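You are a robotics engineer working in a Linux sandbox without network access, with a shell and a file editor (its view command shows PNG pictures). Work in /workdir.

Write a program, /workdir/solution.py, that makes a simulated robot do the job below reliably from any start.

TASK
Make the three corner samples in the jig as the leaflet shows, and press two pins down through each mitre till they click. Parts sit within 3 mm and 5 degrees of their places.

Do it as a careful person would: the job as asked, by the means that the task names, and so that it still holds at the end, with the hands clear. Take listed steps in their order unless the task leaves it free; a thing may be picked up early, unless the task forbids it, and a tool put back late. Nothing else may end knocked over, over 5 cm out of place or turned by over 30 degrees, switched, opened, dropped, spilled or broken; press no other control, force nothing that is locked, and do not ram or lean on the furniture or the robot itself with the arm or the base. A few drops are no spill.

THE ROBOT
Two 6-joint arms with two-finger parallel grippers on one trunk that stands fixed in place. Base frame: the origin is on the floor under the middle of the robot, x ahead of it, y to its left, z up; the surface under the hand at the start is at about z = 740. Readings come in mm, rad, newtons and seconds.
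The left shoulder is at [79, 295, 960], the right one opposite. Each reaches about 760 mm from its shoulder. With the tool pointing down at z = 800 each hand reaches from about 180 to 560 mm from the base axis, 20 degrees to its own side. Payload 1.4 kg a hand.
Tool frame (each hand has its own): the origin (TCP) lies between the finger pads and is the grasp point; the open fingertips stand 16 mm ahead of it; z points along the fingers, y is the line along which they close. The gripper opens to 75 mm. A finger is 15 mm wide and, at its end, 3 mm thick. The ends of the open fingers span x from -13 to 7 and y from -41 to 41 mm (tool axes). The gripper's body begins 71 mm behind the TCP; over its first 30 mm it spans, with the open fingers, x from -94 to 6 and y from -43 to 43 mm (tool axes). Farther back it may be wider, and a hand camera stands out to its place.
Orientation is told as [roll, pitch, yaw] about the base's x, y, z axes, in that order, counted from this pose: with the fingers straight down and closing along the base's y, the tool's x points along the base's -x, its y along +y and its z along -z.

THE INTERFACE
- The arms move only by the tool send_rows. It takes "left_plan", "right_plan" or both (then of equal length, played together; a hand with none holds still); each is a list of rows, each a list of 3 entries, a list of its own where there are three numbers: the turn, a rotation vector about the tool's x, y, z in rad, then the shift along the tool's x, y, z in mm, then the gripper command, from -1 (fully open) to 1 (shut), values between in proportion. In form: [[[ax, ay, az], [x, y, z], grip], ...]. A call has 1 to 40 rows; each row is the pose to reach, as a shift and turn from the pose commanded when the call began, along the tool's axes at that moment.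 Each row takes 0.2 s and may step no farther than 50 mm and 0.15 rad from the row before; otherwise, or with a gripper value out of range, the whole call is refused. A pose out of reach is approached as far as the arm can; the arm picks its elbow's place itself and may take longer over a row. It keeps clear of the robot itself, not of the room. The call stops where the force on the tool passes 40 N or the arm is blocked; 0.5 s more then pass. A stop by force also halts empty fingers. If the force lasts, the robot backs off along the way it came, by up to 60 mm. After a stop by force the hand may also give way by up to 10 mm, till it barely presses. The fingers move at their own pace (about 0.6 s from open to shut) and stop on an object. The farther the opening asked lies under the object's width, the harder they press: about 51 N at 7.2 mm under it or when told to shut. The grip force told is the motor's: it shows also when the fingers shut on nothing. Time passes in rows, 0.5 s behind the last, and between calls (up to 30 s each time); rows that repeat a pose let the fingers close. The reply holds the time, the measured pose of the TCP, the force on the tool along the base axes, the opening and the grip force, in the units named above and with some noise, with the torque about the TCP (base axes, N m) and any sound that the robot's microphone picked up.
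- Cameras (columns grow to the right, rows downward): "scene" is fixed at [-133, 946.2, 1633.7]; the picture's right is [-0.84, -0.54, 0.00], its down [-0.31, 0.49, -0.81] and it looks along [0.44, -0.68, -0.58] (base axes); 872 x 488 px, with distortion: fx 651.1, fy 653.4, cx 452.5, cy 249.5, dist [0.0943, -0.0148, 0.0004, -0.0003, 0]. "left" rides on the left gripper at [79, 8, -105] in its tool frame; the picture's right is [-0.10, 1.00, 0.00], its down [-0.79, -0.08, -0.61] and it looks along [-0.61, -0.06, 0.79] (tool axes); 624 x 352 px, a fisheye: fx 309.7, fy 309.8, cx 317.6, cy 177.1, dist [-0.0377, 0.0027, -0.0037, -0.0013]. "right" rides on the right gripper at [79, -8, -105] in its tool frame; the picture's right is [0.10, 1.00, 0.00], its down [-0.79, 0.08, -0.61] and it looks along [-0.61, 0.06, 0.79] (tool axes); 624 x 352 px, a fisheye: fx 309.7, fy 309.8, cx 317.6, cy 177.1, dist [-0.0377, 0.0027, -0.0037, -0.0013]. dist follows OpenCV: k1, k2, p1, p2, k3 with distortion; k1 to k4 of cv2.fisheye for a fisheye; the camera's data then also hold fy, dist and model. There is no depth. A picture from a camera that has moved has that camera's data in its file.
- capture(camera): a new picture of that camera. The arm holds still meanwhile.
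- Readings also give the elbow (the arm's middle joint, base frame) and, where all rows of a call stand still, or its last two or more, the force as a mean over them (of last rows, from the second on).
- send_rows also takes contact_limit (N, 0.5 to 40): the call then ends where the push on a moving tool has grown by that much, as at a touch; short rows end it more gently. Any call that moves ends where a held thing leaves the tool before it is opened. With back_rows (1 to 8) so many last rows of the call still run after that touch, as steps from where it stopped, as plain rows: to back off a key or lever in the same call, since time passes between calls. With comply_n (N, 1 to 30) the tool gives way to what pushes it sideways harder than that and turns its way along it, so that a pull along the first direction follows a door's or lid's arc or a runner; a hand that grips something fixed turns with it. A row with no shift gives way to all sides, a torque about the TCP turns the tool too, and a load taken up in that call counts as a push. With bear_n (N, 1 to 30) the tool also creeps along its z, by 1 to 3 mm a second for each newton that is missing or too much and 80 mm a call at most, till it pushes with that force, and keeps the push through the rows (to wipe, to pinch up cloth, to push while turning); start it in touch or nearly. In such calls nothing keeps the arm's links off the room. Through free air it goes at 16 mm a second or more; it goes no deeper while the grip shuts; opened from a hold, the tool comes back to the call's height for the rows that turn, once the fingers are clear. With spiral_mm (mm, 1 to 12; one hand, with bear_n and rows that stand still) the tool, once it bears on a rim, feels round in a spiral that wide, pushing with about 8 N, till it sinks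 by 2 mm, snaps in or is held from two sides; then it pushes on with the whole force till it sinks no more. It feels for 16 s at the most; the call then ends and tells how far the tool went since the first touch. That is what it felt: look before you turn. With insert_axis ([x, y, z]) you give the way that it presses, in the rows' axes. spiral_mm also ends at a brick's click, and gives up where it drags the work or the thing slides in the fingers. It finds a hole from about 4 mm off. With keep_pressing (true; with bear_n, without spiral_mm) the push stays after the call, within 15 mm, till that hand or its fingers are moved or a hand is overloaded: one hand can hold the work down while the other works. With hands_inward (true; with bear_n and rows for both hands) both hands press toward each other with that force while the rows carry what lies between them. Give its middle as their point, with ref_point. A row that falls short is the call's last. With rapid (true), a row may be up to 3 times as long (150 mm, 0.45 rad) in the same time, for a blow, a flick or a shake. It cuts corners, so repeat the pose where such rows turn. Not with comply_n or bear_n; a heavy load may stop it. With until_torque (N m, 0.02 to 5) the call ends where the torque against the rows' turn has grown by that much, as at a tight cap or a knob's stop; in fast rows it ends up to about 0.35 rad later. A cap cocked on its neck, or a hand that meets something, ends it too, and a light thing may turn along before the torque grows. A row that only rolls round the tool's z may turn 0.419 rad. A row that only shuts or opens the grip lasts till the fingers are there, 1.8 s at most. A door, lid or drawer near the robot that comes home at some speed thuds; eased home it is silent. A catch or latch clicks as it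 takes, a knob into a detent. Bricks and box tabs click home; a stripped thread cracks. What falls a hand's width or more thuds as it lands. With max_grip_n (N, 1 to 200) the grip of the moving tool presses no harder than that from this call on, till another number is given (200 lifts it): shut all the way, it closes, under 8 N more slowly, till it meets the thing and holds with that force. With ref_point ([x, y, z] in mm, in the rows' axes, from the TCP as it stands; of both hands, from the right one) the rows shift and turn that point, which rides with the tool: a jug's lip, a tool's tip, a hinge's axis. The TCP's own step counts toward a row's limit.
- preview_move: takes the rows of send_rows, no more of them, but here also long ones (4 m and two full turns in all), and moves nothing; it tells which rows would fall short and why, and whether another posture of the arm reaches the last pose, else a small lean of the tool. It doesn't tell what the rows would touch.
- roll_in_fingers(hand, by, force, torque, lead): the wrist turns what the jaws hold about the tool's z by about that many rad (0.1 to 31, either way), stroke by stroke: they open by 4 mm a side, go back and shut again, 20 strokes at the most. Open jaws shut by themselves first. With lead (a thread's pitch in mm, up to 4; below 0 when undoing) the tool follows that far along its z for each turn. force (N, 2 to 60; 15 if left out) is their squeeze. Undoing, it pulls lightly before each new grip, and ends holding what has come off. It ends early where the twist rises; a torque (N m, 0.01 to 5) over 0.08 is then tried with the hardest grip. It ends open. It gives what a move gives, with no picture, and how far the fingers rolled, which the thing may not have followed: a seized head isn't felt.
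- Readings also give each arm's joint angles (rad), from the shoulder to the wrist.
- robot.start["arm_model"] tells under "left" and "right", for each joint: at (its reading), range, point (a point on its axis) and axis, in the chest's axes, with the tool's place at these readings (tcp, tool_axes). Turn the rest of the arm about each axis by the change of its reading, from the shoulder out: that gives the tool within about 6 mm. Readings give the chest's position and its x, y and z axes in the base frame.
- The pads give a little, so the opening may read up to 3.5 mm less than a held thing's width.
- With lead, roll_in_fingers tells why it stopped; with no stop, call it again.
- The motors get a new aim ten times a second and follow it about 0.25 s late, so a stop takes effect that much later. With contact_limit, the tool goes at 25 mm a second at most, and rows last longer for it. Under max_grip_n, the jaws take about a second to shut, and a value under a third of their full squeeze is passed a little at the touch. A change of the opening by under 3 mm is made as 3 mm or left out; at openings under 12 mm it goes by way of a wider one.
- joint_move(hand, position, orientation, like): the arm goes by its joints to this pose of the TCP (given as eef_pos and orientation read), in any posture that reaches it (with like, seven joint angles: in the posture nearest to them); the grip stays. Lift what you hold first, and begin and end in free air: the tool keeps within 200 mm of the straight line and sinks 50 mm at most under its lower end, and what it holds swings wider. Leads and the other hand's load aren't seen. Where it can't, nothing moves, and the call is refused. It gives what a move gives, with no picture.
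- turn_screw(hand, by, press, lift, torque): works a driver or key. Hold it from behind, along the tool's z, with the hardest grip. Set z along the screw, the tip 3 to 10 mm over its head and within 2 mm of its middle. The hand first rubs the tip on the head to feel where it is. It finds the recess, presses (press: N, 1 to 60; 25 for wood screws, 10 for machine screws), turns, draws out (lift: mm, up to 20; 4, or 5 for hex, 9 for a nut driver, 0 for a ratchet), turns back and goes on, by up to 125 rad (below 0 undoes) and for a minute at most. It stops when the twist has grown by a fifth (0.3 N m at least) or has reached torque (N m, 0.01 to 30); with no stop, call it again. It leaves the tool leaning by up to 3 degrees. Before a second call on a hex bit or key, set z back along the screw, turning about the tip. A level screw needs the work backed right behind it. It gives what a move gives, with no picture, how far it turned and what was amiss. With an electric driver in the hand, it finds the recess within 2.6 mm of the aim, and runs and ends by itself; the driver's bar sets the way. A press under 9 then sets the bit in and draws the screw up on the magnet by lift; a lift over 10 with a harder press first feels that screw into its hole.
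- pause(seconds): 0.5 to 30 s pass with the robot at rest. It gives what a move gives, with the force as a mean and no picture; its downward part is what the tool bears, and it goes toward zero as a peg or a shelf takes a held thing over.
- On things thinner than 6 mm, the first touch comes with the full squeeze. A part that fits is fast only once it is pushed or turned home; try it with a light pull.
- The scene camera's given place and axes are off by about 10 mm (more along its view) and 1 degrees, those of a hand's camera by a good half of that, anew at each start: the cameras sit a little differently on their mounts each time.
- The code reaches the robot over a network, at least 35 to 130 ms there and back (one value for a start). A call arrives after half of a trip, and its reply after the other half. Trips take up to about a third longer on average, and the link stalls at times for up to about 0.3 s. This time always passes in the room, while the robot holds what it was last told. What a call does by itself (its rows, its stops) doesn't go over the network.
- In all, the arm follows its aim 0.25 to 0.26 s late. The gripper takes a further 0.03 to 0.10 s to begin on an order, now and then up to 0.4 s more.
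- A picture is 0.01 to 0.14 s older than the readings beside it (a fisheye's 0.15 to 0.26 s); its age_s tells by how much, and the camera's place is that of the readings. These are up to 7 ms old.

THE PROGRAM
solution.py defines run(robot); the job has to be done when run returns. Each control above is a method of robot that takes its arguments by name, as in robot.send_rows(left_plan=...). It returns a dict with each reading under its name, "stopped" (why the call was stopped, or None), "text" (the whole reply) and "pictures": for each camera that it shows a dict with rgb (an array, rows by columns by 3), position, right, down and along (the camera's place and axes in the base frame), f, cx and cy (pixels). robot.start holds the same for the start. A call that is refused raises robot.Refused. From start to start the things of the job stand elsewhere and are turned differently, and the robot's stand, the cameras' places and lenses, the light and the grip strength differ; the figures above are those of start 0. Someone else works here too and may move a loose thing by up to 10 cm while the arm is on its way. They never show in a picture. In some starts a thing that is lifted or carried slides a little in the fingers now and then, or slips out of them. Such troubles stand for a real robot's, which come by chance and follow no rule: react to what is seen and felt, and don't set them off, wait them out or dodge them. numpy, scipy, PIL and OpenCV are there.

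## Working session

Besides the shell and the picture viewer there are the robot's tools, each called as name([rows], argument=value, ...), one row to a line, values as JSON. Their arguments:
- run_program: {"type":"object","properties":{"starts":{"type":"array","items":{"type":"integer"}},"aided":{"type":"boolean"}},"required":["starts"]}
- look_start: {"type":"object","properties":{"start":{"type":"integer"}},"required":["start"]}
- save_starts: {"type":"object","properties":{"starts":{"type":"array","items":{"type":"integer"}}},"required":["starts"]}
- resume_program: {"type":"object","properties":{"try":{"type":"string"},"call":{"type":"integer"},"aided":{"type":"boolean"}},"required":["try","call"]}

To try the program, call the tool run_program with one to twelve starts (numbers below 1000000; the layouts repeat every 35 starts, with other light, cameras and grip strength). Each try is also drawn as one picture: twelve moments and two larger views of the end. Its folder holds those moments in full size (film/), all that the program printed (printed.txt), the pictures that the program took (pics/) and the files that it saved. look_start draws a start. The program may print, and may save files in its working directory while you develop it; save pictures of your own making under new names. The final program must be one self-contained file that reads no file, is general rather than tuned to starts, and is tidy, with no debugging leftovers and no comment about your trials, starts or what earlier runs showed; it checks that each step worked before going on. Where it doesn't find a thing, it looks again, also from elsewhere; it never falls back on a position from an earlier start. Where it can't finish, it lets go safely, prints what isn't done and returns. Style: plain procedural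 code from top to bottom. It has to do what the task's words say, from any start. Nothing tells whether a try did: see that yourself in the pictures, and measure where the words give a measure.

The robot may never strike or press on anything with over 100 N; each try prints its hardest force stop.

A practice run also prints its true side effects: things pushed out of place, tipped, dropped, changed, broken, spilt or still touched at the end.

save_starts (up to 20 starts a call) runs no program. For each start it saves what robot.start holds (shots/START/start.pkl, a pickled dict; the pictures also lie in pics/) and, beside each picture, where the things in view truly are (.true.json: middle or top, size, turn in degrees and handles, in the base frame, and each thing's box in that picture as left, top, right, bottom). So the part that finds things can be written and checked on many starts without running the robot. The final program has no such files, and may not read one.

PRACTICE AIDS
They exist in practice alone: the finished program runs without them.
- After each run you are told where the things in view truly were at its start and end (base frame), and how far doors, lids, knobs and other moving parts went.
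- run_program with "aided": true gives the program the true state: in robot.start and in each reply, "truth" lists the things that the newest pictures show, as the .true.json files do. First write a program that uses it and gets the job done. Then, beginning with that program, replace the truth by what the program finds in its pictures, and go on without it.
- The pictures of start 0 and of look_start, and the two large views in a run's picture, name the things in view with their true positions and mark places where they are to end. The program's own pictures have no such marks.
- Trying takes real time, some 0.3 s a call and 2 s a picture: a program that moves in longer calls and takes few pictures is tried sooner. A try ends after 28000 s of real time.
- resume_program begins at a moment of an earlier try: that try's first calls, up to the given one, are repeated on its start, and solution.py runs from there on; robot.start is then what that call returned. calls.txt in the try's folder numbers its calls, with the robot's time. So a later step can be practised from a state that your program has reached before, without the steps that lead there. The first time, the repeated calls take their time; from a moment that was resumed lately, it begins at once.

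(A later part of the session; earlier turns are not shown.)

View /workdir/tmp/o.png

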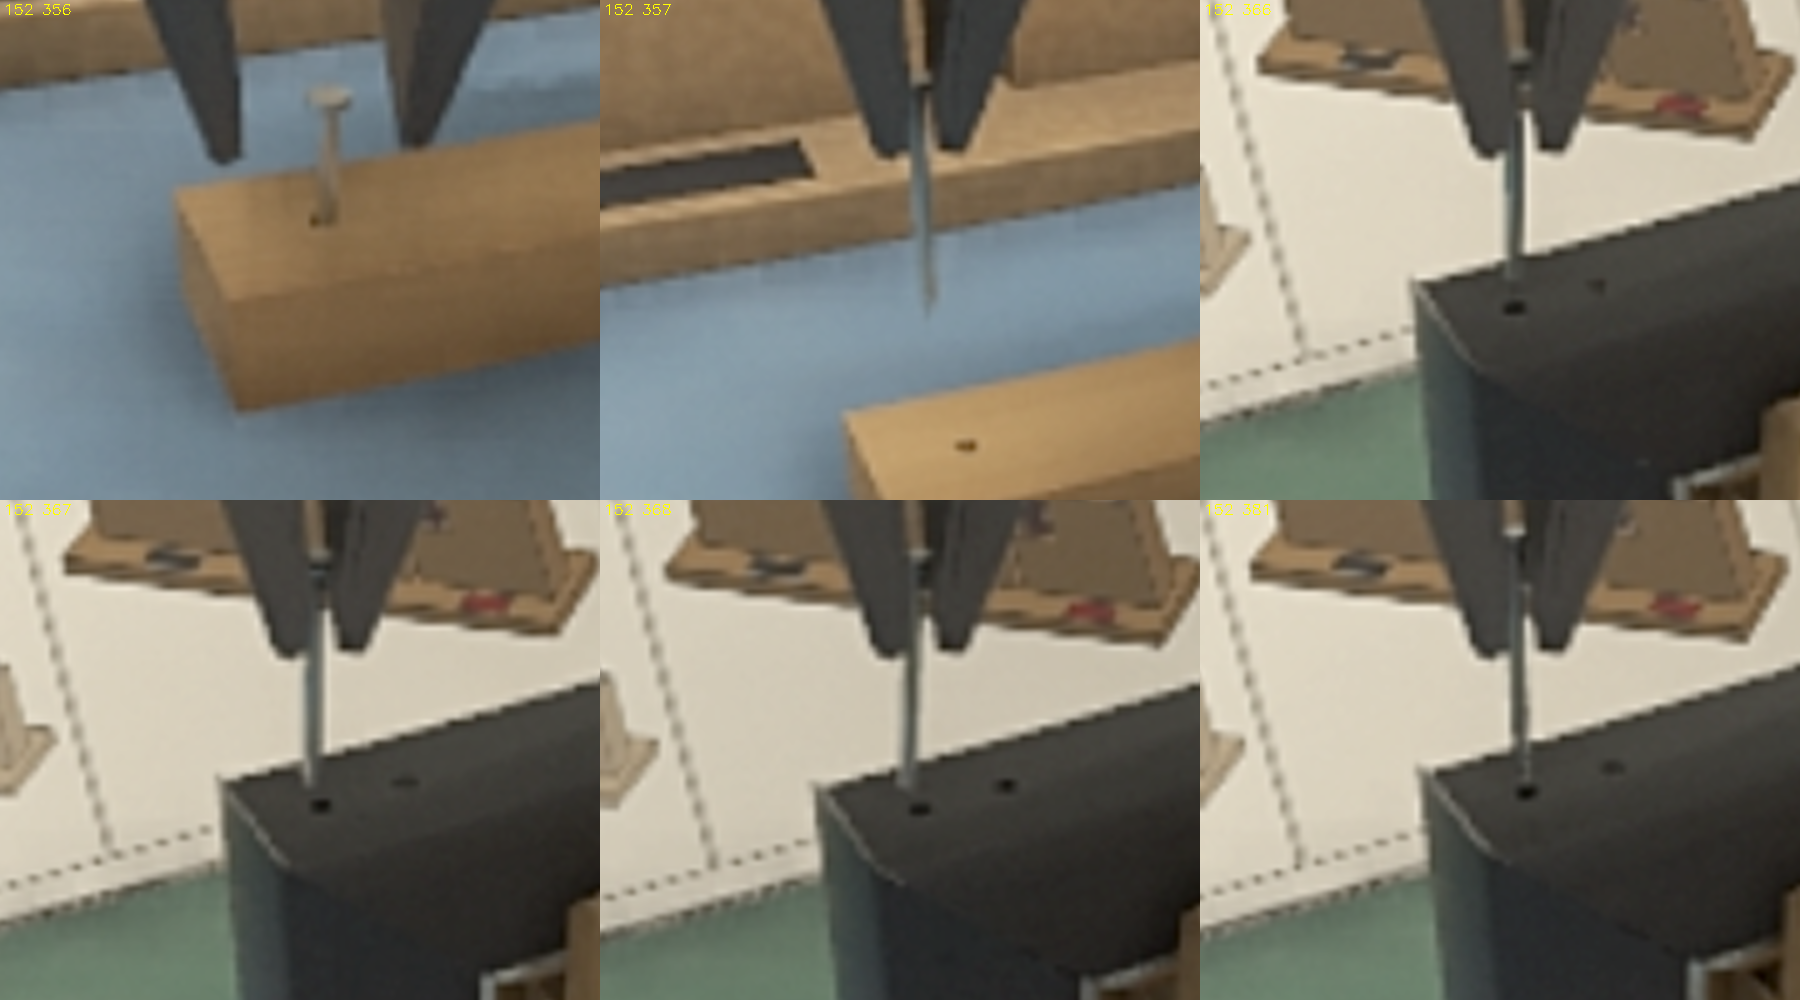

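```bash
cd /workdir && wc -l src/*.py && cat build.py && cat src/a_geom.py src/d_arm.py
```

```text
  166 src/a_geom.py
  209 src/b_vision.py
  105 src/c_models.py
  352 src/d_arm.py
  259 src/e_plan.py
  290 src/f_find.py
  285 src/g_legs.py
  272 src/h_pins.py
   32 src/i_run.py
 1970 total
import sys,glob
# build.py [experiment.py]  -> solution.py
parts=sorted(glob.glob('/workdir/src/*.py')); s=''.join(open(f).read() for f in parts)
if len(sys.argv)>1:
    s="import os\nos.environ['OMP_NUM_THREADS']=os.environ['OPENBLAS_NUM_THREADS']='1'\n"+s+'\n'+open('/workdir/dev/hooks.py').read()+'\n'+open(sys.argv[1]).read()
open('/workdir/solution.py','w').write(s); compile(s,'solution.py','exec')
"""Makes three mitred corner samples in the pinning jig and pins them.

Lengths are in mm. The world frame is the job board's: its origin is the middle of the board's top, x points away
from the robot and y to the robot's left. Every picture of a hand's camera is matched against a solid model of the
board, which tells where the hand truly is; legs and pins are measured in the same pictures.
"""
import cv2
import numpy as np
from scipy.ndimage import correlate, gaussian_filter, map_coordinates, median_filter
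from scipy.spatial import ConvexHull
from scipy.spatial.transform import Rotation

S = {}  # all that the program knows about the robot and the job
HANDS = ('left', 'right')
SIDE = {'left': 1.0, 'right': -1.0}
OTHER = {'left': 'right', 'right': 'left'}
EYE = np.eye(4)
UP = np.array([0.0, 0.0, 1.0])


# ---------------------------------------------------------------- poses

def rot_x(a):
    c, s = np.cos(a), np.sin(a)
    return np.array([[1, 0, 0], [0, c, -s], [0, s, c]])


def rot_y(a):
    c, s = np.cos(a), np.sin(a)
    return np.array([[c, 0, s], [0, 1, 0], [-s, 0, c]])


def rot_z(a):
    c, s = np.cos(a), np.sin(a)
    return np.array([[c, -s, 0], [s, c, 0], [0, 0, 1]])


def rot_vec(w):
    return cv2.Rodrigues(np.array(w, float))[0]


def vec_of(R):
    return Rotation.from_matrix(R).as_rotvec()


def pose(R, p=(0, 0, 0)):
    T = np.eye(4)
    T[:3, :3], T[:3, 3] = R, p
    return T


def shift(p):
    return pose(np.eye(3), p)


def inv(T):
    return pose(T[:3, :3].T, -T[:3, :3].T @ T[:3, 3])


def apply(T, P):
    return np.asarray(P, float) @ T[:3, :3].T + T[:3, 3]


def twist(x):
    return pose(rot_vec(x[3:]), x[:3])


def untwist(T):
    return np.r_[T[:3, 3], vec_of(T[:3, :3])]


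def nudged(T, x):
    """T shifted by x[:3] and turned about its own origin by x[3:], both in the outer axes."""
    return pose(rot_vec(x[3:]) @ T[:3, :3], T[:3, 3] + x[:3])


def offset(T, base):
    """The x with nudged(base, x) == T."""
    return np.r_[T[:3, 3] - base[:3, 3], vec_of(T[:3, :3] @ base[:3, :3].T)]


def turned_about(point, w):
    R = rot_vec(w)
    return pose(R, point - R @ point)


def norm(v):
    return np.linalg.norm(v, axis=-1)


def unit(v):
    v = np.asarray(v, float)
    return v / (norm(v)[..., None] + 1e-12)


def grid(*axes):
    return np.stack(np.meshgrid(*axes, indexing='ij'), -1).reshape(-1, len(axes))


def firmness(*spread):
    return np.diag(1 / np.array(spread, float) ** 2)


# ---------------------------------------------------------------- the arms' geometry

DOWN = np.diag([-1.0, 1.0, -1.0])
JOINT_LOW = np.array([-2.583, -1.536, 0.40, -1.536, 0.035, -2.059])
JOINT_HIGH = np.array([3.019, 2.059, 3.054, 1.536, 3.107, 2.059])
TCP_FROM_WRIST = np.array([44, 0, 166.3])


def tool_pose(p, yaw=0.0, pitch=0.0):
    """Fingers down, leant away from the robot by pitch and then turned about the vertical by yaw."""
    return pose(rot_z(yaw) @ rot_y(-pitch) @ DOWN, p)


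def chain(hand, q):
    """The tool's pose in the base frame, and a point on each joint's axis with that axis."""
    s = -SIDE[hand]
    A = rot_z(s * q[0])
    foot = np.array([60, -s * 300, 960.0])
    shoulder = foot + A @ [20, 0, 0]
    elbow = shoulder + A @ rot_y(q[1]) @ [0, 0, 264]
    cuff = elbow + A @ rot_y(q[1] + q[2] - np.pi / 2) @ [245, 0, 60]
    D = A @ rot_y(q[1] + q[2] + q[3] - np.pi)
    wrist = cuff + D @ [0, 0, -74]
    F = D @ rot_x(-s * (q[4] - np.pi / 2))
    R = F @ rot_z(-s * q[5]) @ DOWN
    axes = np.array([s * A[:, 2], A[:, 1], A[:, 1], A[:, 1], -s * D[:, 0], -s * F[:, 2]])
    return pose(R, wrist + R @ TCP_FROM_WRIST), np.array([foot, shoulder, elbow, cuff, wrist, wrist]), axes


def forward(hand, q):
    return chain(hand, q)[0]


def inverse(hand, T):
    """Joint angles for tool poses in the base frame. Where the arm is too short, the elbow's is out of range."""
    s, M, fore = -SIDE[hand], T[..., :3, :3] @ DOWN, np.hypot(245, 60)
    x, y, z = np.moveaxis(T[..., :3, 3] - T[..., :3, :3] @ TCP_FROM_WRIST - [60, -s * 300, 960], -1, 0)
    heading = np.arctan2(y, x)
    aside = np.cos(heading)[..., None] * M[..., 1, :] - np.sin(heading)[..., None] * M[..., 0, :]
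    lean = np.arctan2(np.cos(heading) * M[..., 0, 2] + np.sin(heading) * M[..., 1, 2], M[..., 2, 2])
    x, z = np.hypot(x, y) + 74 * np.sin(lean) - 20, z + 74 * np.cos(lean)
    r = np.clip(np.hypot(x, z), 20, 263.999 + fore)
    q1 = np.arctan2(x, z) - np.arccos((r * r + 264 ** 2 - fore ** 2) / (2 * r * 264))
    q2 = np.arccos((r * r - 264 ** 2 - fore ** 2) / (2 * 264 * fore)) + np.arctan2(60, 245)
    return np.stack([s * heading, q1, q2, lean + np.pi - q1 - q2, np.pi / 2 + s * np.arcsin(aside[..., 2] * 0.999999),
                     -s * np.arctan2(aside[..., 0], aside[..., 1])], -1)


def joint_margins(q):
    return np.minimum(q - JOINT_LOW, JOINT_HIGH - q)


def jacobian(hand, q, point=(0, 0, 0)):
    """How a point of the tool moves, and the tool turns, with each joint (base axes)."""
    T, points, axes = chain(hand, q)
    return np.vstack([np.cross(axes, apply(T, point) - points).T, axes.T])


def gravity_torques(hand, q):
    T, points, axes = chain(hand, q)
    centres = np.array([points[1:3].mean(0), points[2:4].mean(0), points[3], points[4], apply(T, [-40, 0, -100])])
    weights = np.outer([1.4, 1.0, 0.45, 0.4, 0.65], -9.81e-3 * UP)
    return np.array([axes[j] @ np.cross(centres - points[j], weights)[max(j - 1, 0):].sum(0) for j in range(6)])


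# ---------------------------------------------------------------- where the hands truly are

ERROR_SPREAD = np.r_[0.05, [0.03] * 5, 30, 30, 10, [0.015] * 2, 0.002, 0.002, 0.02, 0.02, [3] * 3, [0.01] * 3, [0.008] * 6,
                     0.001, 0.0005, 0.0003, 0.0005, 0.0005, 0.0005]
LOCAL_SPREAD = np.array([0.6, 0.6, 0.6, 0.002, 0.002, 0.002])
PICTURE_SPREAD = np.array([0.2, 0.2, 0.2, 0.0007, 0.0007, 0.0007])


def error_terms(hand, q, play):
    """How joint offsets, the stand, sag, the tool's seat, gearing and play each would displace the tool."""
    T, points, _ = chain(hand, q)
    J, R, zero = jacobian(hand, q), T[:3, :3], np.zeros((3, 3))
    stand = np.block([[np.eye(3), np.cross(np.eye(3), T[:3, 3] - points[0]).T], [zero, np.eye(3)]])
    return np.hstack([J, stand[:, :5], (J * gravity_torques(hand, q))[:, 1:5], np.block([[R, zero], [zero, R]]),
                      J * (q - [0, 0.5, 1.5, 1, 1.57, 0]), J * play]) * ERROR_SPREAD


def error_links(arm, q, terms):
    """Covariance between the error at q and the errors seen so far."""
    near = np.exp(-0.5 * (norm(arm['seen q'] - q) / 0.4) ** 2)
    return terms @ arm['seen terms'].T + np.kron(near, np.diag(LOCAL_SPREAD ** 2))


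def learn_error(hand, T, noise):
    """Takes in that the tool was seen at T with this covariance (base axes)."""
    arm = S[hand]
    arm['seen'].append((arm['q'], error_terms(hand, arm['q'], arm['play']), offset(S['board'] @ T, forward(hand, arm['q'])), noise))
    if len(arm['seen']) > 60:
        apart = norm(arm['seen q'][:, None] - arm['seen q']) + np.tril(np.full((60, 60), np.inf))
        del arm['seen'][apart[:-8].min(1).argmin()]
    arm['seen q'], arm['seen terms'] = np.array([s[0] for s in arm['seen']]), np.vstack([s[1] for s in arm['seen']])
    K = np.vstack([error_links(arm, q, terms) for q, terms, _, _ in arm['seen']])
    for k, seen in enumerate(arm['seen']):
        K[6 * k:6 * k + 6, 6 * k:6 * k + 6] += seen[3] + np.diag(PICTURE_SPREAD ** 2)
    arm['seen inverse'] = np.linalg.inv(K)
    arm['seen weights'] = arm['seen inverse'] @ np.concatenate([s[2] for s in arm['seen']])
    arm['stand'] = shift(-(arm['seen weights'] @ arm['seen terms'] * ERROR_SPREAD)[6:9]) @ S['board']


def error_at(hand, q, play=0.0):
    arm = S[hand]
    return error_links(arm, q, error_terms(hand, q, play)) @ arm['seen weights'] if arm['seen'] else np.zeros(6)


def error_doubt(hand):
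    """Covariance of the tool's present true pose (base axes)."""
    arm = S[hand]
    terms = error_terms(hand, arm['q'], arm['play'])
    doubt = terms @ terms.T + np.diag(LOCAL_SPREAD ** 2 + PICTURE_SPREAD ** 2)
    if arm['seen']:
        links = error_links(arm, arm['q'], terms)
        doubt -= links @ arm['seen inverse'] @ links.T
    return doubt


def tool_at(hand, q, play=0.0):
    return inv(S['board']) @ nudged(forward(hand, q), error_at(hand, q, play))


def tool_now(hand):
    return tool_at(hand, S[hand]['q'], S[hand]['play'])


def joints_toward(hand, T):
    """The joint readings at which the tool truly is at T, be they in range or not."""
    goal = S['board'] @ T
    q = inverse(hand, goal)
    for _ in range(3 if q[2] < 0.9 else 2):
        q = inverse(hand, nudged(goal, -error_at(hand, q)))
    return q


def joints_for(hand, T):
    q = joints_toward(hand, T)
    return q if joint_margins(q).min() > 0.03 else None


def world_items():
    items = [(S['board body'], EYE), (S['jig body'], S['jig'])]
    return items + [(leg['body'], leg['pose']) for leg in S['legs'] if leg['pose'] is not None]


def carried_items(hand, T):
    arm = S[hand]
    return hand_items(T, arm['gap']) + ([(arm['holds']['body'], T @ arm['grasp'])] if arm['holds'] else [])


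def seen_from(camera, items):
    view = inv(camera)
    return [(body, view @ T) for body, T in items]


def blueness(picture):
    """About 1 where the picture has the board's colour, about -1 elsewhere."""
    logs = np.log(picture['soft'] + 10)
    blue = logs[..., 2] - logs[..., 1]
    return np.clip((blue - np.percentile(blue[logs.mean(2) > 4], 93) + 0.14) / 0.06, -1, 1).astype(np.float32)


def align_roughly(picture, camera, own, span):
    """Turns the camera till the board's blue lies where the picture is blue."""
    uv = grid(np.arange(6, 620, 7.0), np.arange(4, 350, 7.0))
    rays = pixel_rays(picture, uv)
    free = in_frame(picture, uv) & (cast(own, rays)[1] < 0)
    rays, seen = rays[free], sample(blueness(picture), uv[free])
    rows, columns = np.arange(-60, 410, 4.0), np.arange(-60, 690, 4.0)
    wide = pixel_rays(picture, grid(rows, columns)[:, ::-1])
    for reach, n in ((span, 11), (span / 4, 7)):
        due = cast(seen_from(camera, world_items()), wide)[2] == MATERIAL['blue']
        due = cv2.GaussianBlur(2 * due.reshape(len(rows), -1).astype(np.float32) - 1, (0, 0), 0.8)
        turns = grid(*[np.linspace(-reach, reach, n)] * 3)
        scores = [(sample(due, (project(picture, rays @ rot_vec(w).T) + 60) / 4) * seen).mean() - 0.3 * w @ w for w in turns]
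        camera = camera @ pose(rot_vec(turns[np.argmax(scores)]))
    return camera


def listen(reply):
    S['clicked'] |= 'snap' in reply['text']
    return reply


def capture(camera):
    return prepared(listen(S['robot'].capture(camera=camera))['pictures'][camera])


def locate(hand, picture):
    """Finds the camera's true pose from the board and the jig in the picture, and learns the arm's error from it."""
    arm = S[hand]
    mount, expected = arm['mount'], tool_now(hand)
    picture['own'] = own = seen_from(mount, carried_items(hand, EYE))
    axes = np.kron(np.eye(2), (S['board'] @ expected)[:3, :3])
    doubt = axes.T @ error_doubt(hand) @ axes
    blur = np.sqrt(np.trace(doubt[:3, :3]) / 200 ** 2 + np.trace(doubt[3:, 3:])) * picture['f']
    world = world_items()

    def views(T):
        return [(picture, seen_from(T @ mount, world) + own, (0, 1))]

    best = None
    for span in (0, 0.11) if blur < 10 else (0.11, 0.2):
        if span:
            start = align_roughly(picture, expected @ mount, own, span) @ inv(mount)
            fit = refine(start, views, firmness(15, 15, 15, 0.05, 0.05, 0.05), (20, 10, 6, 3))
        else:
            fit = refine(expected, views, np.linalg.inv(9 * doubt), (10, 5, 3) if blur > 2.5 else (5, 3))
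        if best is None or fit['score'] > best['score'] + 0.05:
            best = fit
        if best['score'] > 0.42 or best['due'] < 25:
            break
    picture['located'] = best['score'] > 0.36 and best['due'] > 25
    if picture['located']:
        learn_error(hand, best['pose'], axes @ np.linalg.inv(best['gained'] / 8 + firmness(50, 50, 50, 0.2, 0.2, 0.2)) @ axes.T)
    picture['fit'], picture['hand'] = best, hand
    picture['tool'] = best['pose'] if picture['located'] else expected
    picture['pose'] = picture['tool'] @ mount
    return picture


def look(hand):
    return locate(hand, capture(hand))


def find_mount(hand, shots):
    """How the camera sits on its gripper, from the fingers' outlines in (picture, gap) pairs."""
    def views(mount):
        return [(picture, seen_from(mount, hand_items(EYE, gap)), (0, 1)) for picture, gap in shots]

    return refine(S[hand]['told mount'], views, firmness(3.5, 3.5, 6.5, 0.006, 0.006, 0.006), (30, 16, 8, 4, 3))


def find_board(pictures):
    """The board's pose in the base frame, roughly, from where the hands' cameras see its blue and its wood."""
    spots, seen = [], []
    for hand, picture in pictures.items():
        uv = grid(np.arange(6, 620, 9.0), np.arange(4, 350, 9.0))
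        rays = pixel_rays(picture, uv)
        down = rays @ picture['told'][:3, :3].T
        use = in_frame(picture, uv) & (down[:, 2] < -0.35)
        use &= cast(seen_from(S[hand]['mount'], hand_items(EYE, S[hand]['gap'])), rays)[1] < 0
        eye = picture['told'][:3, 3]
        spots.append((eye + down[use] * (755 - eye[2]) / down[use, 2:])[:, :2])
        logs = np.log(sample(picture['soft'], uv[use]) + 10)
        seen.append(np.c_[sample(blueness(picture), uv[use]), np.clip((logs[:, 0] - logs[:, 2] - 0.3) / 0.15, 0, 1)])
    spots, seen = np.vstack(spots), np.vstack(seen)
    cells = grid(np.arange(-500, 501, 5.0), np.arange(-700, 701, 5.0), [3.0])
    wood = np.any([((cells > low) & (cells < high)).all(1) for body in (S['board body'], S['jig body'])
                   for low, high in zip(body['low'], body['high'])], 0)
    blue = (np.abs(cells[:, :2]) < [165, 430]).all(1) & ~wood
    behind_jig = (np.abs(cells[:, :2] - [160, 0]) < [60, 230]).all(1)
    due = np.c_[np.where(blue, 1, -1), np.where(wood, 3, -3 * blue)] * ~behind_jig[:, None]
    due = cv2.GaussianBlur(due.reshape(201, 281, 2).astype(np.float32), (0, 0), 1.5)
    best = np.array([480.0, 0.0, 0.0])
    for reach, counts in (((220, 360, 0.3), (23, 31, 7)), ((24, 30, 0.06), (7, 7, 7))):
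        tries = best + grid(*[np.linspace(-r, r, n) for r, n in zip(reach, counts)])
        scores = [(sample(due, (((spots - (x, y)) @ rot_z(yaw)[:2, :2] + (500, 700)) / 5)[:, ::-1]) * seen).sum()
                  for x, y, yaw in tries]
        best = tries[np.argmax(scores)]
    return pose(rot_z(best[2]), (best[0], best[1], 749))


# ---------------------------------------------------------------- moving the arms

STIFFNESS = np.array([80.0, 80.0, 80.0, 11.0, 11.0, 11.0])  # N m per rad
PLAY = np.array([33, 7, 1, 5, 13, 5]) * 1e-4  # a motor turns this far to either side before its link follows
LEAST_SLIP = np.array([0.002, 0.005, 0.005, 0.005, 0.004, 0.004])
SLIP_SPREAD = np.array([0.0012, 0.003, 0.004, 0.003, 0.0025, 0.0025])


def friction_lead(hand, ways, q=None):
    """How far each joint's aim has to lead for the joint to slide one way (1 or -1), or to rest at ease (0)."""
    load = abs(gravity_torques(hand, S[hand]['q'] if q is None else q)[1])
    return np.array([0, -2, -2, 0, 0, 0]) * 1e-3 + ways * np.array([9.5, 5 + 1.3 * load, 8, 8, 8.5, 6.5]) * 1e-3


def take_readings(reply):
    S['reply'] = listen(reply)
    for hand in HANDS:
        arm = S[hand]
        T = pose(Rotation.from_euler('xyz', reply[hand + '_orientation']).as_matrix() @ DOWN, reply[hand + '_eef_pos'])
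        q = np.delete(reply[hand + '_joint angles'], 2)
        scale = np.array([1 / 0.08] * 3 + [1 / 0.0004] * 3)  # the pose is told more finely than the joints are
        A = np.vstack([jacobian(hand, q) * scale[:, None], np.eye(6) / 0.0005])
        q = q + np.linalg.lstsq(A, np.r_[offset(T, forward(hand, q)) * scale, np.zeros(6)], rcond=None)[0]
        arm['q'] = np.clip(arm.get('q', q), q - PLAY, q + PLAY)
        arm['play'] = (q - arm['q']) / PLAY
        arm['gap'], arm['squeeze'] = reply[hand + '_finger_gap'], reply[hand + '_finger_force']
        arm['force'] = np.array(reply.get(hand + '_mean force') or reply[hand + '_ft_force'])
        arm.setdefault('aim', arm['q'])


def rows_for(hand, aims):
    back, grip = inv(forward(hand, S[hand]['aim'])), 1 - S[hand]['opening'] / 37.5
    steps = [untwist(back @ forward(hand, q)) for q in aims]
    return [[step[3:].tolist(), step[:3].tolist(), grip] for step in steps]


def send(hand, aims, **options):
    """Sends joint aims, one a row where they lie near enough together. Tells whether all of them ran."""
    aims = np.clip(aims, JOINT_LOW - [0, 0, 0.1, 0, 0, 0], JOINT_HIGH)
    aims = [q for a, b in zip([S[hand]['aim'], *aims], aims) for q in between(hand, a, b, 45, 0.14)]
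    for k in range(0, len(aims), 40):
        part = aims[k:k + 40]
        reply = S['robot'].send_rows(**{hand + '_plan': rows_for(hand, part)}, **options)
        S[hand]['aim'] = part[-1]
        take_readings(reply)
        if reply['stopped'] or 'short' in reply['text'] or 'out of reach' in reply['text']:
            note('  STOP', hand, reply['stopped'], extra(), tool_now(hand)[:3, 3])
            S[hand].update(aim=S[hand]['q'], stopped=True)
            return False
    return True


def between(hand, a, b, step, turn=0.11):
    """Evenly spaced joint angles after a, up to b."""
    probes = [forward(hand, q) for q in np.linspace(a, b, 5)]
    moves = np.array([offset(y, x) for x, y in zip(probes, probes[1:])])
    n = int(np.ceil(4 * max(norm(moves[:, :3]).max() / step, norm(moves[:, 3:]).max() / turn, 1e-6)))
    return list(np.linspace(a, b, n + 1)[1:])


def follow(hand, path, extra=0.0):
    """Runs through joint angles, with each joint's aim leading by its friction's lag, and comes to rest."""
    arm = S[hand]
    lead, last, aims = friction_lead(hand, 0), arm['q'], []
    for q in path:
        moving = np.abs(q - last) > 0.0015
        lead = np.where(moving, friction_lead(hand, np.sign(q - last), q), lead)
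        last = np.where(moving, q, last)
        aims.append(last + lead + extra)
    return send(hand, aims + aims[-1:])


def ease(hand):
    """Takes the strain off all joints."""
    send(hand, [S[hand]['q'] + friction_lead(hand, 0)])


def set_gap(hand, opening, **options):
    S[hand]['opening'] = opening
    return send(hand, [S[hand]['aim']] * 4, **options)


def line(hand, goal, step=10.0):
    """Joint angles along the straight way from the tool's present pose to the goal; None if part is out of reach."""
    start = tool_now(hand)
    way = offset(goal, start)
    n = int(np.ceil(max(norm(way[:3]) / step, norm(way[3:]) / 0.06, 1e-6)))
    path = [joints_for(hand, nudged(start, way * k / n)) for k in range(1, n + 1)]
    return None if any(q is None for q in path) else path


def board_jacobian(hand, point):
    return np.kron(np.eye(2), S['board'][:3, :3].T) @ jacobian(hand, S[hand]['q'], point)


def settle(hand, goal, point, within, tries, slope=UP):
    """Brings a point of the tool to where it is with the tool at goal, within (across the slope, in height, in turn).

    The joints stick and slip, so each try moves only those that promise most and leaves the others at ease.
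    """
    arm, urge, metric = S[hand], np.zeros(6), np.eye(6)
    metric[:2, 2] = -slope[:2]
    metric /= np.repeat(within, (2, 1, 3))[:, None]
    choices = grid(*[(False, True)] * 6)[1:]
    for _ in range(tries):
        miss = metric @ offset(goal @ shift(point), tool_now(hand) @ shift(point))
        if max(norm(miss[:2]), abs(miss[2]), norm(miss[3:])) < 1:
            break
        J = metric @ board_jacobian(hand, point)
        steps = np.linalg.solve((J.T @ J) * choices[:, None] * choices[..., None] + np.eye(6), ((J.T @ miss) * choices)[..., None])[..., 0]
        steps = np.sign(steps) * np.maximum(np.abs(steps), LEAST_SLIP) * choices
        step = steps[np.argmin(norm(miss - steps @ J.T) ** 2 + choices @ (norm(J.T) * SLIP_SPREAD) ** 2)]
        before = arm['q']
        urge = np.where(urge * step > 0, urge, 0)
        send(hand, [before + step + friction_lead(hand, np.sign(step)) + urge])
        urge = np.where((arm['q'] - before) * step < 0.35 * step ** 2, urge + np.sign(step) * 0.6 * LEAST_SLIP, 0)


def begin(robot):
    S.clear()
    S.update(robot=robot, jig=EYE, pins=list(PIN_PLACES), seeking=True, pinned=[], clicked=False)
    build_models()
    S['legs'] = [{'kind': kind, 'colour': colour, 'body': S['leg body'][kind, colour], 'pose': None, 'seated': False,
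                  'last seen': None} for kind in LEG_AXES for colour in LEG_COLOURS]
    S['holes'] = {(colour, k): np.array([JIG_X, STATION_Y[colour] + y, SAMPLE_TOP])
                  for k, y in enumerate(HOLES_Y) for colour in LEG_COLOURS}
    for hand in HANDS:
        S[hand] = {'seen': [], 'holds': None, 'opening': 75.0, 'stopped': False}
    take_readings(robot.start)
    pictures = {hand: prepared(robot.start['pictures'][hand]) for hand in HANDS}
    for hand, picture in pictures.items():
        S[hand]['told mount'] = inv(forward(hand, S[hand]['q'])) @ picture['told']
        S[hand]['mount'], S[hand]['lens'] = find_mount(hand, [(picture, S[hand]['gap'])])['pose'], picture
        S[hand]['open view'] = open_view(hand)
    S['board'] = find_board(pictures)
    for hand, picture in pictures.items():
        locate(hand, picture)


def jump(hand, q):
    """Goes to joint angles by the robot's own joint move, which also renews what is known of the arm's aim."""
    T = forward(hand, q)
    try:
        reply = S['robot'].joint_move(hand=hand, position=T[:3, 3].tolist(),
                                      orientation=Rotation.from_matrix(T[:3, :3] @ DOWN).as_euler('xyz').tolist())
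    except S['robot'].Refused as reason:
        note('  REFUSED', reason)
        return
    S[hand].update(aim=q, stopped=bool(reply['stopped']))
    take_readings(reply)
```

```bash
cd /workdir && cat src/h_pins.py src/i_run.py
```

```text
# ---------------------------------------------------------------- seeing the pins

def summit(scores):
    """The place of the highest score, to a fraction of a cell, and that score."""
    i, j = np.array(np.unravel_index(scores[1:-1, 1:-1].argmax(), np.array(scores.shape) - 2)) + 1
    trios = scores[i - 1:i + 2, j], scores[i, j - 1:j + 2]
    return np.array([i, j]) + [np.clip((a - c) / min(a - 2 * b + c, -1e-6) / 2, -0.5, 0.5) for a, b, c in trios], scores[i, j]


def tip_scores(picture, centre, along):
    """How well a thin bar that runs along a direction ends at each half pixel about centre."""
    v, u = np.meshgrid(np.arange(-24, 24.1, 0.5), np.arange(-18, 18.1, 0.5), indexing='ij')
    uv = centre + v[..., None] * along + u[..., None] * [along[1], -along[0]]
    patch = sample(picture['soft'], uv)
    stands_out = norm((patch - median_filter(patch, (1, 23, 1))) @ (np.eye(3) * 2 - 1 / 3))
    material = cast(seen_from(picture['pose'], world_items()) + picture['own'], pixel_rays(picture, uv.reshape(-1, 2)))[2]
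    seen = cv2.erode((material == MATERIAL['blue']).reshape(u.shape).astype(np.uint8), np.ones((5, 13), np.uint8)) * 1.0
    v, u = np.meshgrid(np.arange(-9, 9.1, 0.5), np.arange(-4.5, 4.6, 0.5), indexing='ij')
    bar, flanks = np.exp(-(u / 1.5) ** 2), (np.abs(u) > 2.4) * 1.0
    end, shaft, beyond, beside = [correlate(stands_out * seen, w) / (correlate(seen, w) + 0.1 * w.sum()) for w in (
        bar * (v < 0) * (v > -3.1), bar * (v < 0), bar * (v > 0) * (v < 3.1), flanks * (v < 3))]
    scores = np.minimum(end, 1.3 * shaft) - beyond + 0.5 * (np.minimum(shaft, 1.3 * end) - 2 * beside)
    return (scores * cv2.erode(seen, np.ones((9, 1), np.uint8)))[20:-20, 18:-18]


def correct_tip(pin, rates, miss, noise):
    """Takes a measurement into what is known of a held pin's tip."""
    gain = pin['doubt'] @ rates.T @ np.linalg.inv(rates @ pin['doubt'] @ rates.T + noise ** 2 * np.eye(len(miss)))
    pin['tip'], pin['doubt'] = pin['tip'] + gain @ miss, pin['doubt'] - gain @ rates @ pin['doubt']


def loosen_tip(pin, across, along):
    shank = np.outer(*[unit(pin['tip'] - pin['head'])] * 2)
    pin['doubt'] = pin['doubt'] + across ** 2 * (np.eye(3) - shank) + along ** 2 * shank


def see_tip(hand, pin, picture):
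    """Measures the held pin's tip against the blue of the board. Tells whether it was seen."""
    view = inv(S[hand]['mount'])
    end = pin['tip'] - 1.0 * unit(pin['tip'] - pin['head'])  # the very point is too thin to show
    centre, head = project(picture, apply(view, [end, pin['head']]))
    along = unit(centre - head)
    rates = np.array([along, [along[1], -along[0]]]) @ (project(picture, apply(view, end + 0.01 * np.eye(3))) - centre).T / 0.01
    place, score = summit(tip_scores(picture, centre, along))
    note('    tip', DEV['n'], place / 2 - [14, 9], '%.0f' % score)
    if score > 10:
        correct_tip(pin, rates, place / 2 - [14, 9], 0.3)
    return score > 10


def see_hole(picture, name, pin):
    """Measures a hole in a sample's top, unless the hand or the pin hides it."""
    view, hole = inv(picture['pose']), S['holes'][name]
    shank = project(picture, apply(view @ picture['tool'], np.linspace(pin['head'], pin['tip'], 20)))
    hidden = cast(picture['own'], unit(apply(view, hole + grid([-2.5, 2.5], [-2.5, 2.5], [0]))))[1].max() >= 0
    if hidden or norm(shank - project(picture, apply(view, hole))).min() < 6.5:
        return
    patch = sample(picture['soft'], project(picture, apply(view, hole + grid(*[np.arange(-4, 4.1, 0.25)] * 2, [0]))))
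    odd = (norm(patch - np.median(patch, 0)) / norm(np.median(patch, 0))).reshape(33, 33)
    place, strength = summit((cv2.GaussianBlur(odd, (0, 0), 2.5) - cv2.GaussianBlur(odd, (0, 0), 7))[8:-8, 8:-8])
    if strength > 0.06 and np.abs(place - 8).max() < 7.4:
        S['holes'][name] = hole + np.r_[place * 0.25 - 2, 0] * min(strength / 0.2, 0.85)
    note('    hole', DEV['n'], place * 0.25 - 2, '%.2f' % strength, (S['holes'][name] - [JIG_X, STATION_Y[name[0]] + HOLES_Y[name[1]], 0])[:2])


# ---------------------------------------------------------------- handling the pins

HEAD_IN_HAND = np.array([1.5, 0.0, 11.5])
SHOULDER = np.eye(6)[1]
PIN_SEARCH = [(0, 0), (0, 0), (-1.3, 0), (1.3, 0), (0, 1.2), (0, -1.2), (0, 0), (-2.4, 0), (-1.2, 1.2), (-1.2, -1.2),
              (1.2, 1.2), (1.2, -1.2), (2.4, 0), (0, 0)]


def pin_yaw(world, hand, head, pitch, heights):
    """The least cost, and its yaw, for a pitched tool that has a pin's head at these heights over a place."""
    towards, best = head - apply(inv(S['board']), (60, 300 * SIDE[hand], 0)), (np.inf, 0.0)
    for turn in (0, 0.3, -0.3, 0.6, -0.6, 1.0, -1.0):
        yaw = np.arctan2(towards[1], towards[0]) + turn
        T = tool_pose(head, yaw, pitch) @ shift(-HEAD_IN_HAND)
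        way = [joints_for(hand, shift(height * UP) @ T) for height in heights]
        cost = np.inf if any(q is None for q in way) else 0.3 * turn ** 2 + 0.3 * yaw ** 2 + max(map(posture_cost, way))
        if cost < best[0] and clearance(world, hand_solids(shift(min(heights) * UP) @ T, 12)) > 0.5:
            best = cost, yaw
    return best


def plan_pin(k, name):
    """The hand and its pitch for a pin and a hole, with its yaw at each of them. None if no hand reaches both."""
    world, least, plan = obstacles(), np.inf, None
    for pitch in np.arange(0, 1.01, 0.1):
        for hand in HANDS if 4 * pitch ** 2 < least else ():
            cost, yaw = pin_yaw(world, hand, S['holes'][name] + PIN_LENGTH * UP, pitch, (-14, 16))
            pick_cost, pick_yaw = pin_yaw(world, hand, S['pins'][k], pitch, (0, 30))
            if 4 * pitch ** 2 + cost + 0.4 * pick_cost < least:
                least, plan = 4 * pitch ** 2 + cost + 0.4 * pick_cost, (hand, pitch, pick_yaw, yaw)
    return plan


def holds_pin(hand):
    return 1.0 < S[hand]['gap'] < 5


def take_pin(hand, k, yaw, pitch):
    """Draws a pin from the strip by its head. Gives what is known of it in the tool's frame, or None."""
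    top = S['pins'][k]
    T = tool_pose(top, yaw, pitch) @ shift(-HEAD_IN_HAND)
    for lower in (0, 1, 2):
        S[hand]['opening'] = 14.0
        move_to(hand, shift(30 * UP) @ T)
        look(hand)
        slide_to(hand, T)
        for _ in range(2):
            settle(hand, shift(-lower * UP) @ T, HEAD_IN_HAND, (0.8, 0.8, 0.02), 6)
            tool = look(hand)['tool']
        head, tip = apply(inv(tool), [top, top - PIN_LENGTH * UP]) * [1, 0, 1]
        set_gap(hand, 0.0)
        if not holds_pin(hand):
            set_gap(hand, 14.0)
        slide_to(hand, shift(22 * UP) @ T, 5)
        note('  take', k, 'gap', S[hand]['gap'], apply(inv(tool), top))
        if holds_pin(hand):
            S['pins'][k], pin = None, {'head': head, 'tip': tip, 'doubt': np.zeros((3, 3))}
            loosen_tip(pin, 1.5, 0.4)
            return pin
    return None


def inspect_pin(hand, pin, R, y):
    """Holds the pin before the blue between the strip and the jig, with the tool turned to R, and measures its tip."""
    ray = R @ unit(pin['tip'] - S[hand]['mount'][:3, 3])
    for distance in (85, 110):
        tip = np.array([-8, y + 50 * ray[1], 0]) - distance * ray
        if move_to(hand, pose(R, tip) @ shift(-pin['tip'])) and holds_pin(hand) and see_tip(hand, pin, look(hand)):
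            return


def upright_turn(hand, pin, name, yaw, pitch):
    """The tool's turn that stands the held pin upright over its hole, as nearly as the arm allows."""
    shank = pin['tip'] - pin['head']
    for more in np.linspace(np.clip(np.arctan2(shank[0], shank[2]) - pitch, -0.35, 0.35), 0, 4):
        R = tool_pose(UP, yaw, pitch + more)[:3, :3]
        if all(joints_for(hand, pose(R, S['holes'][name] + height * UP) @ shift(-pin['head'])) is not None for height in (7, 41)):
            break
    return R


def shoulder_fall(hand, point):
    """The way that a point of the tool rises with the shoulder, for each mm of height, and the mm that it sinks per rad."""
    rate = board_jacobian(hand, point)[:3, 1]
    return rate / rate[2], -rate[2]


def aim_pin(hand, pin, name, R, aside):
    """Holds the pin's tip where the shoulder alone will bring it down on the hole. Gives the tip's height."""
    for attempt in range(9):
        picture = look(hand)
        see_hole(picture, name, pin)
        tip, slope = apply(picture['tool'], pin['tip']), shoulder_fall(hand, pin['tip'])[0]
        miss = S['holes'][name] + aside + 4.5 * slope - tip
        across = (miss - slope * miss[2])[:2]
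        if attempt == 8 or norm(across) < 0.3 + 0.04 * attempt and abs(miss[2]) < 2.5:
            note('   aimed', attempt, DEV['n'], across, aside)
            return tip[2] - SAMPLE_TOP
        goal = pose(R, apply(tool_now(hand), pin['tip']) + miss) @ shift(-pin['tip'])
        settle(hand, goal, pin['tip'], (0.3, 1.8, 0.06), 6, slope)
        send(hand, [S[hand]['q']])


def dip(hand, point, depth):
    """Lowers a point of the tool by the shoulder alone, softly."""
    arm, depth = S[hand], np.clip(depth, 2, 14)
    leads = np.linspace(max(arm['lag'][1], SLIDING_LAG[1]), SLIDING_LAG[1] + depth / shoulder_fall(hand, point)[1], int(depth / 1.5) + 2)
    send(hand, [arm['aim'] + SHOULDER * (lead - arm['lag'][1]) for lead in leads])


def enter_hole(hand, pin, name, R, aside):
    """Sets the held pin's tip on its hole. Tells whether it went in; if not, it is lifted off again."""
    if not move_to(hand, pose(R, S['holes'][name] + 16 * UP) @ shift(-pin['tip'])) or not holds_pin(hand):
        return False
    dip(hand, pin['tip'], aim_pin(hand, pin, name, R, aside) + 4)
    for again in (True, False):
        tool = look(hand)['tool']
        miss = apply(tool, pin['tip']) - S['holes'][name]
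        note('   dip', DEV['n'], miss, S[hand]['lag'][1], pin_truth(name))
        if not (again and -2.8 < miss[2] < -1.2):
            break
        dip(hand, pin['tip'], 4.5)
    if miss[2] < -2.8:
        return True
    correct_tip(pin, tool[2:3, :3], -miss[2:], 0.4)
    loosen_tip(pin, 0.8, 0.1)
    send(hand, [S[hand]['q'] - SHOULDER * (SLIDING_LAG[1] + 12 / shoulder_fall(hand, pin['tip'])[1])] * 2)
    return False


def sink_pin(hand, pin, name, R):
    """Leads the entered pin on through the mitre, swaying it where it catches. Gives its head's height at the end."""
    hole = S['holes'][name]
    T = pose(R, hole) @ shift(-pin['head'])
    slide_to(hand, shift(18 * UP) @ T, 3)
    slide_to(hand, shift(10 * UP) @ T, 3)
    for turn in range(13):
        head = apply(look(hand)['tool'], pin['head']) - hole
        note('   sink', turn, head, S[hand]['force'], pin_truth(name))
        if head[2] < 13.5 or turn == 12:
            return head[2]
        circle = [rot_z(2.1 * (turn + part)) @ (1.0 + 0.2 * turn, 0, head[2] - 2) for part in (0.5, 1)]
        follow(hand, [joints_toward(hand, shift(place) @ T) for place in circle], leading(hand, pin['head'], -2.5 * UP))


def push_down(hand, T, point):
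    """Pushes harder and harder with a point of the tool that is at T, till a click is heard."""
    arm, q, lead = S[hand], joints_toward(hand, T), leading(hand, point, -UP)
    for force in range(4, 33, 4):
        if not S['clicked']:
            send(hand, between(hand, arm['aim'], q + lead * force, 6) + [q + lead * force])
            note('   push', force, apply(tool_now(hand), point) - apply(T, point), arm['force'], arm['gap'], extra())
    send(hand, between(hand, arm['aim'], joints_toward(hand, shift(-5 * UP) @ T), 20))


def press_pin(hand, name, height, yaw, pitch):
    """Presses a standing pin with the shut fingertips. Gives the height at which they came to rest."""
    spot = np.array([min(0.3 + 16 * pitch, 5.6), 0, 16])
    T = tool_pose(S['holes'][name], yaw, pitch) @ shift(-spot)
    slide_to(hand, shift((height + 8) * UP) @ T)
    set_gap(hand, 0.0)
    for _ in range(2):
        look(hand)
        settle(hand, shift((height + 3.5) * UP) @ T, spot, (0.7, 1.5, 0.03), 6)
    push_down(hand, shift((height - 2) * UP) @ T, spot)
    return apply(look(hand)['tool'], spot)[2] - SAMPLE_TOP


def drive_pin(hand, pin, name, R, yaw, pitch):
    """Pushes an entered pin down by its head as far as that goes, and presses it home. Tells whether it clicked."""
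    height = sink_pin(hand, pin, name, R)
    T = pose(R, S['holes'][name] + height * UP) @ shift(-pin['head'])
    settle(hand, T, pin['head'], (0.6, 2, 0.05), 4)
    push_down(hand, shift(-2 * UP) @ T, pin['head'])
    height = apply(look(hand)['tool'], pin['head'])[2] - SAMPLE_TOP
    note('   after', DEV['n'], height, pin_truth(name))
    send(hand, [S[hand]['q']])
    set_gap(hand, 12.0)
    slide_to(hand, shift(6 * UP) @ T)
    for _ in range(3):
        if not S['clicked'] and height > 2.5:
            height = press_pin(hand, name, height, yaw, pitch)
            note('   pressed', DEV['n'], S['clicked'], height, pin_truth(name))
    slide_to(hand, shift(22 * UP) @ tool_now(hand))
    return S['clicked']


def set_pin(k, name):
    """Brings a pin from the strip through a hole. Tells whether it clicked home."""
    plan = plan_pin(k, name)
    note('pin', name, plan and (plan[0], np.round(plan[1:], 2)), 't %.0f' % S['reply']['clock'])
    if plan is None:
        return False
    hand, pitch, pick_yaw, yaw = plan
    park(OTHER[hand])
    pin, S['clicked'] = take_pin(hand, k, pick_yaw, pitch), False
    for aside in PIN_SEARCH if pin else ():
        inspect_pin(hand, pin, tool_pose(UP, pick_yaw, pitch)[:3, :3], PIN_PLACES[k][1])
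        if not holds_pin(hand):
            note('  PIN LOST', extra())
            break
        R = upright_turn(hand, pin, name, yaw, pitch)
        if enter_hole(hand, pin, name, R, rot_z(yaw) @ (*aside, 0)):
            return drive_pin(hand, pin, name, R, yaw, pitch)
    return False


# ---------------------------------------------------------------- the job

def station_legs(colour):
    return [leg for leg in S['legs'] if leg['colour'] == colour]


def do_job():
    """The leaflet's steps: the uprights, the lying legs, the outer pins and the inner pins."""
    survey()
    for kind in LEG_AXES:
        for colour in 2 * LEG_COLOURS:
            upright, lying = station_legs(colour)
            leg = upright if kind == 'upright' else lying
            if not leg['seated'] and (leg is upright or upright['seated']):
                seat_leg(leg)
    from_left = sorted(S['holes'], key=lambda name: -S['holes'][name][1])
    for name in S['holes']:
        if all(leg['seated'] for leg in station_legs(name[0])) and set_pin(from_left.index(name), name):
            S['pinned'].append(name)


def run(robot):
    begin(robot)
    do_job()
    for hand in HANDS:
        park(hand)
    undone = [f"the {leg['colour']} {leg['kind']} leg is not in the jig" for leg in S['legs'] if not leg['seated']]
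    undone += [f"the {colour} sample's {('outer', 'inner')[k]} pin is not home" for colour, k in S['holes']
               if (colour, k) not in S['pinned']]
    print('Not done: ' + '; '.join(undone) + '.' if undone else 'All three samples are made and pinned.')
```

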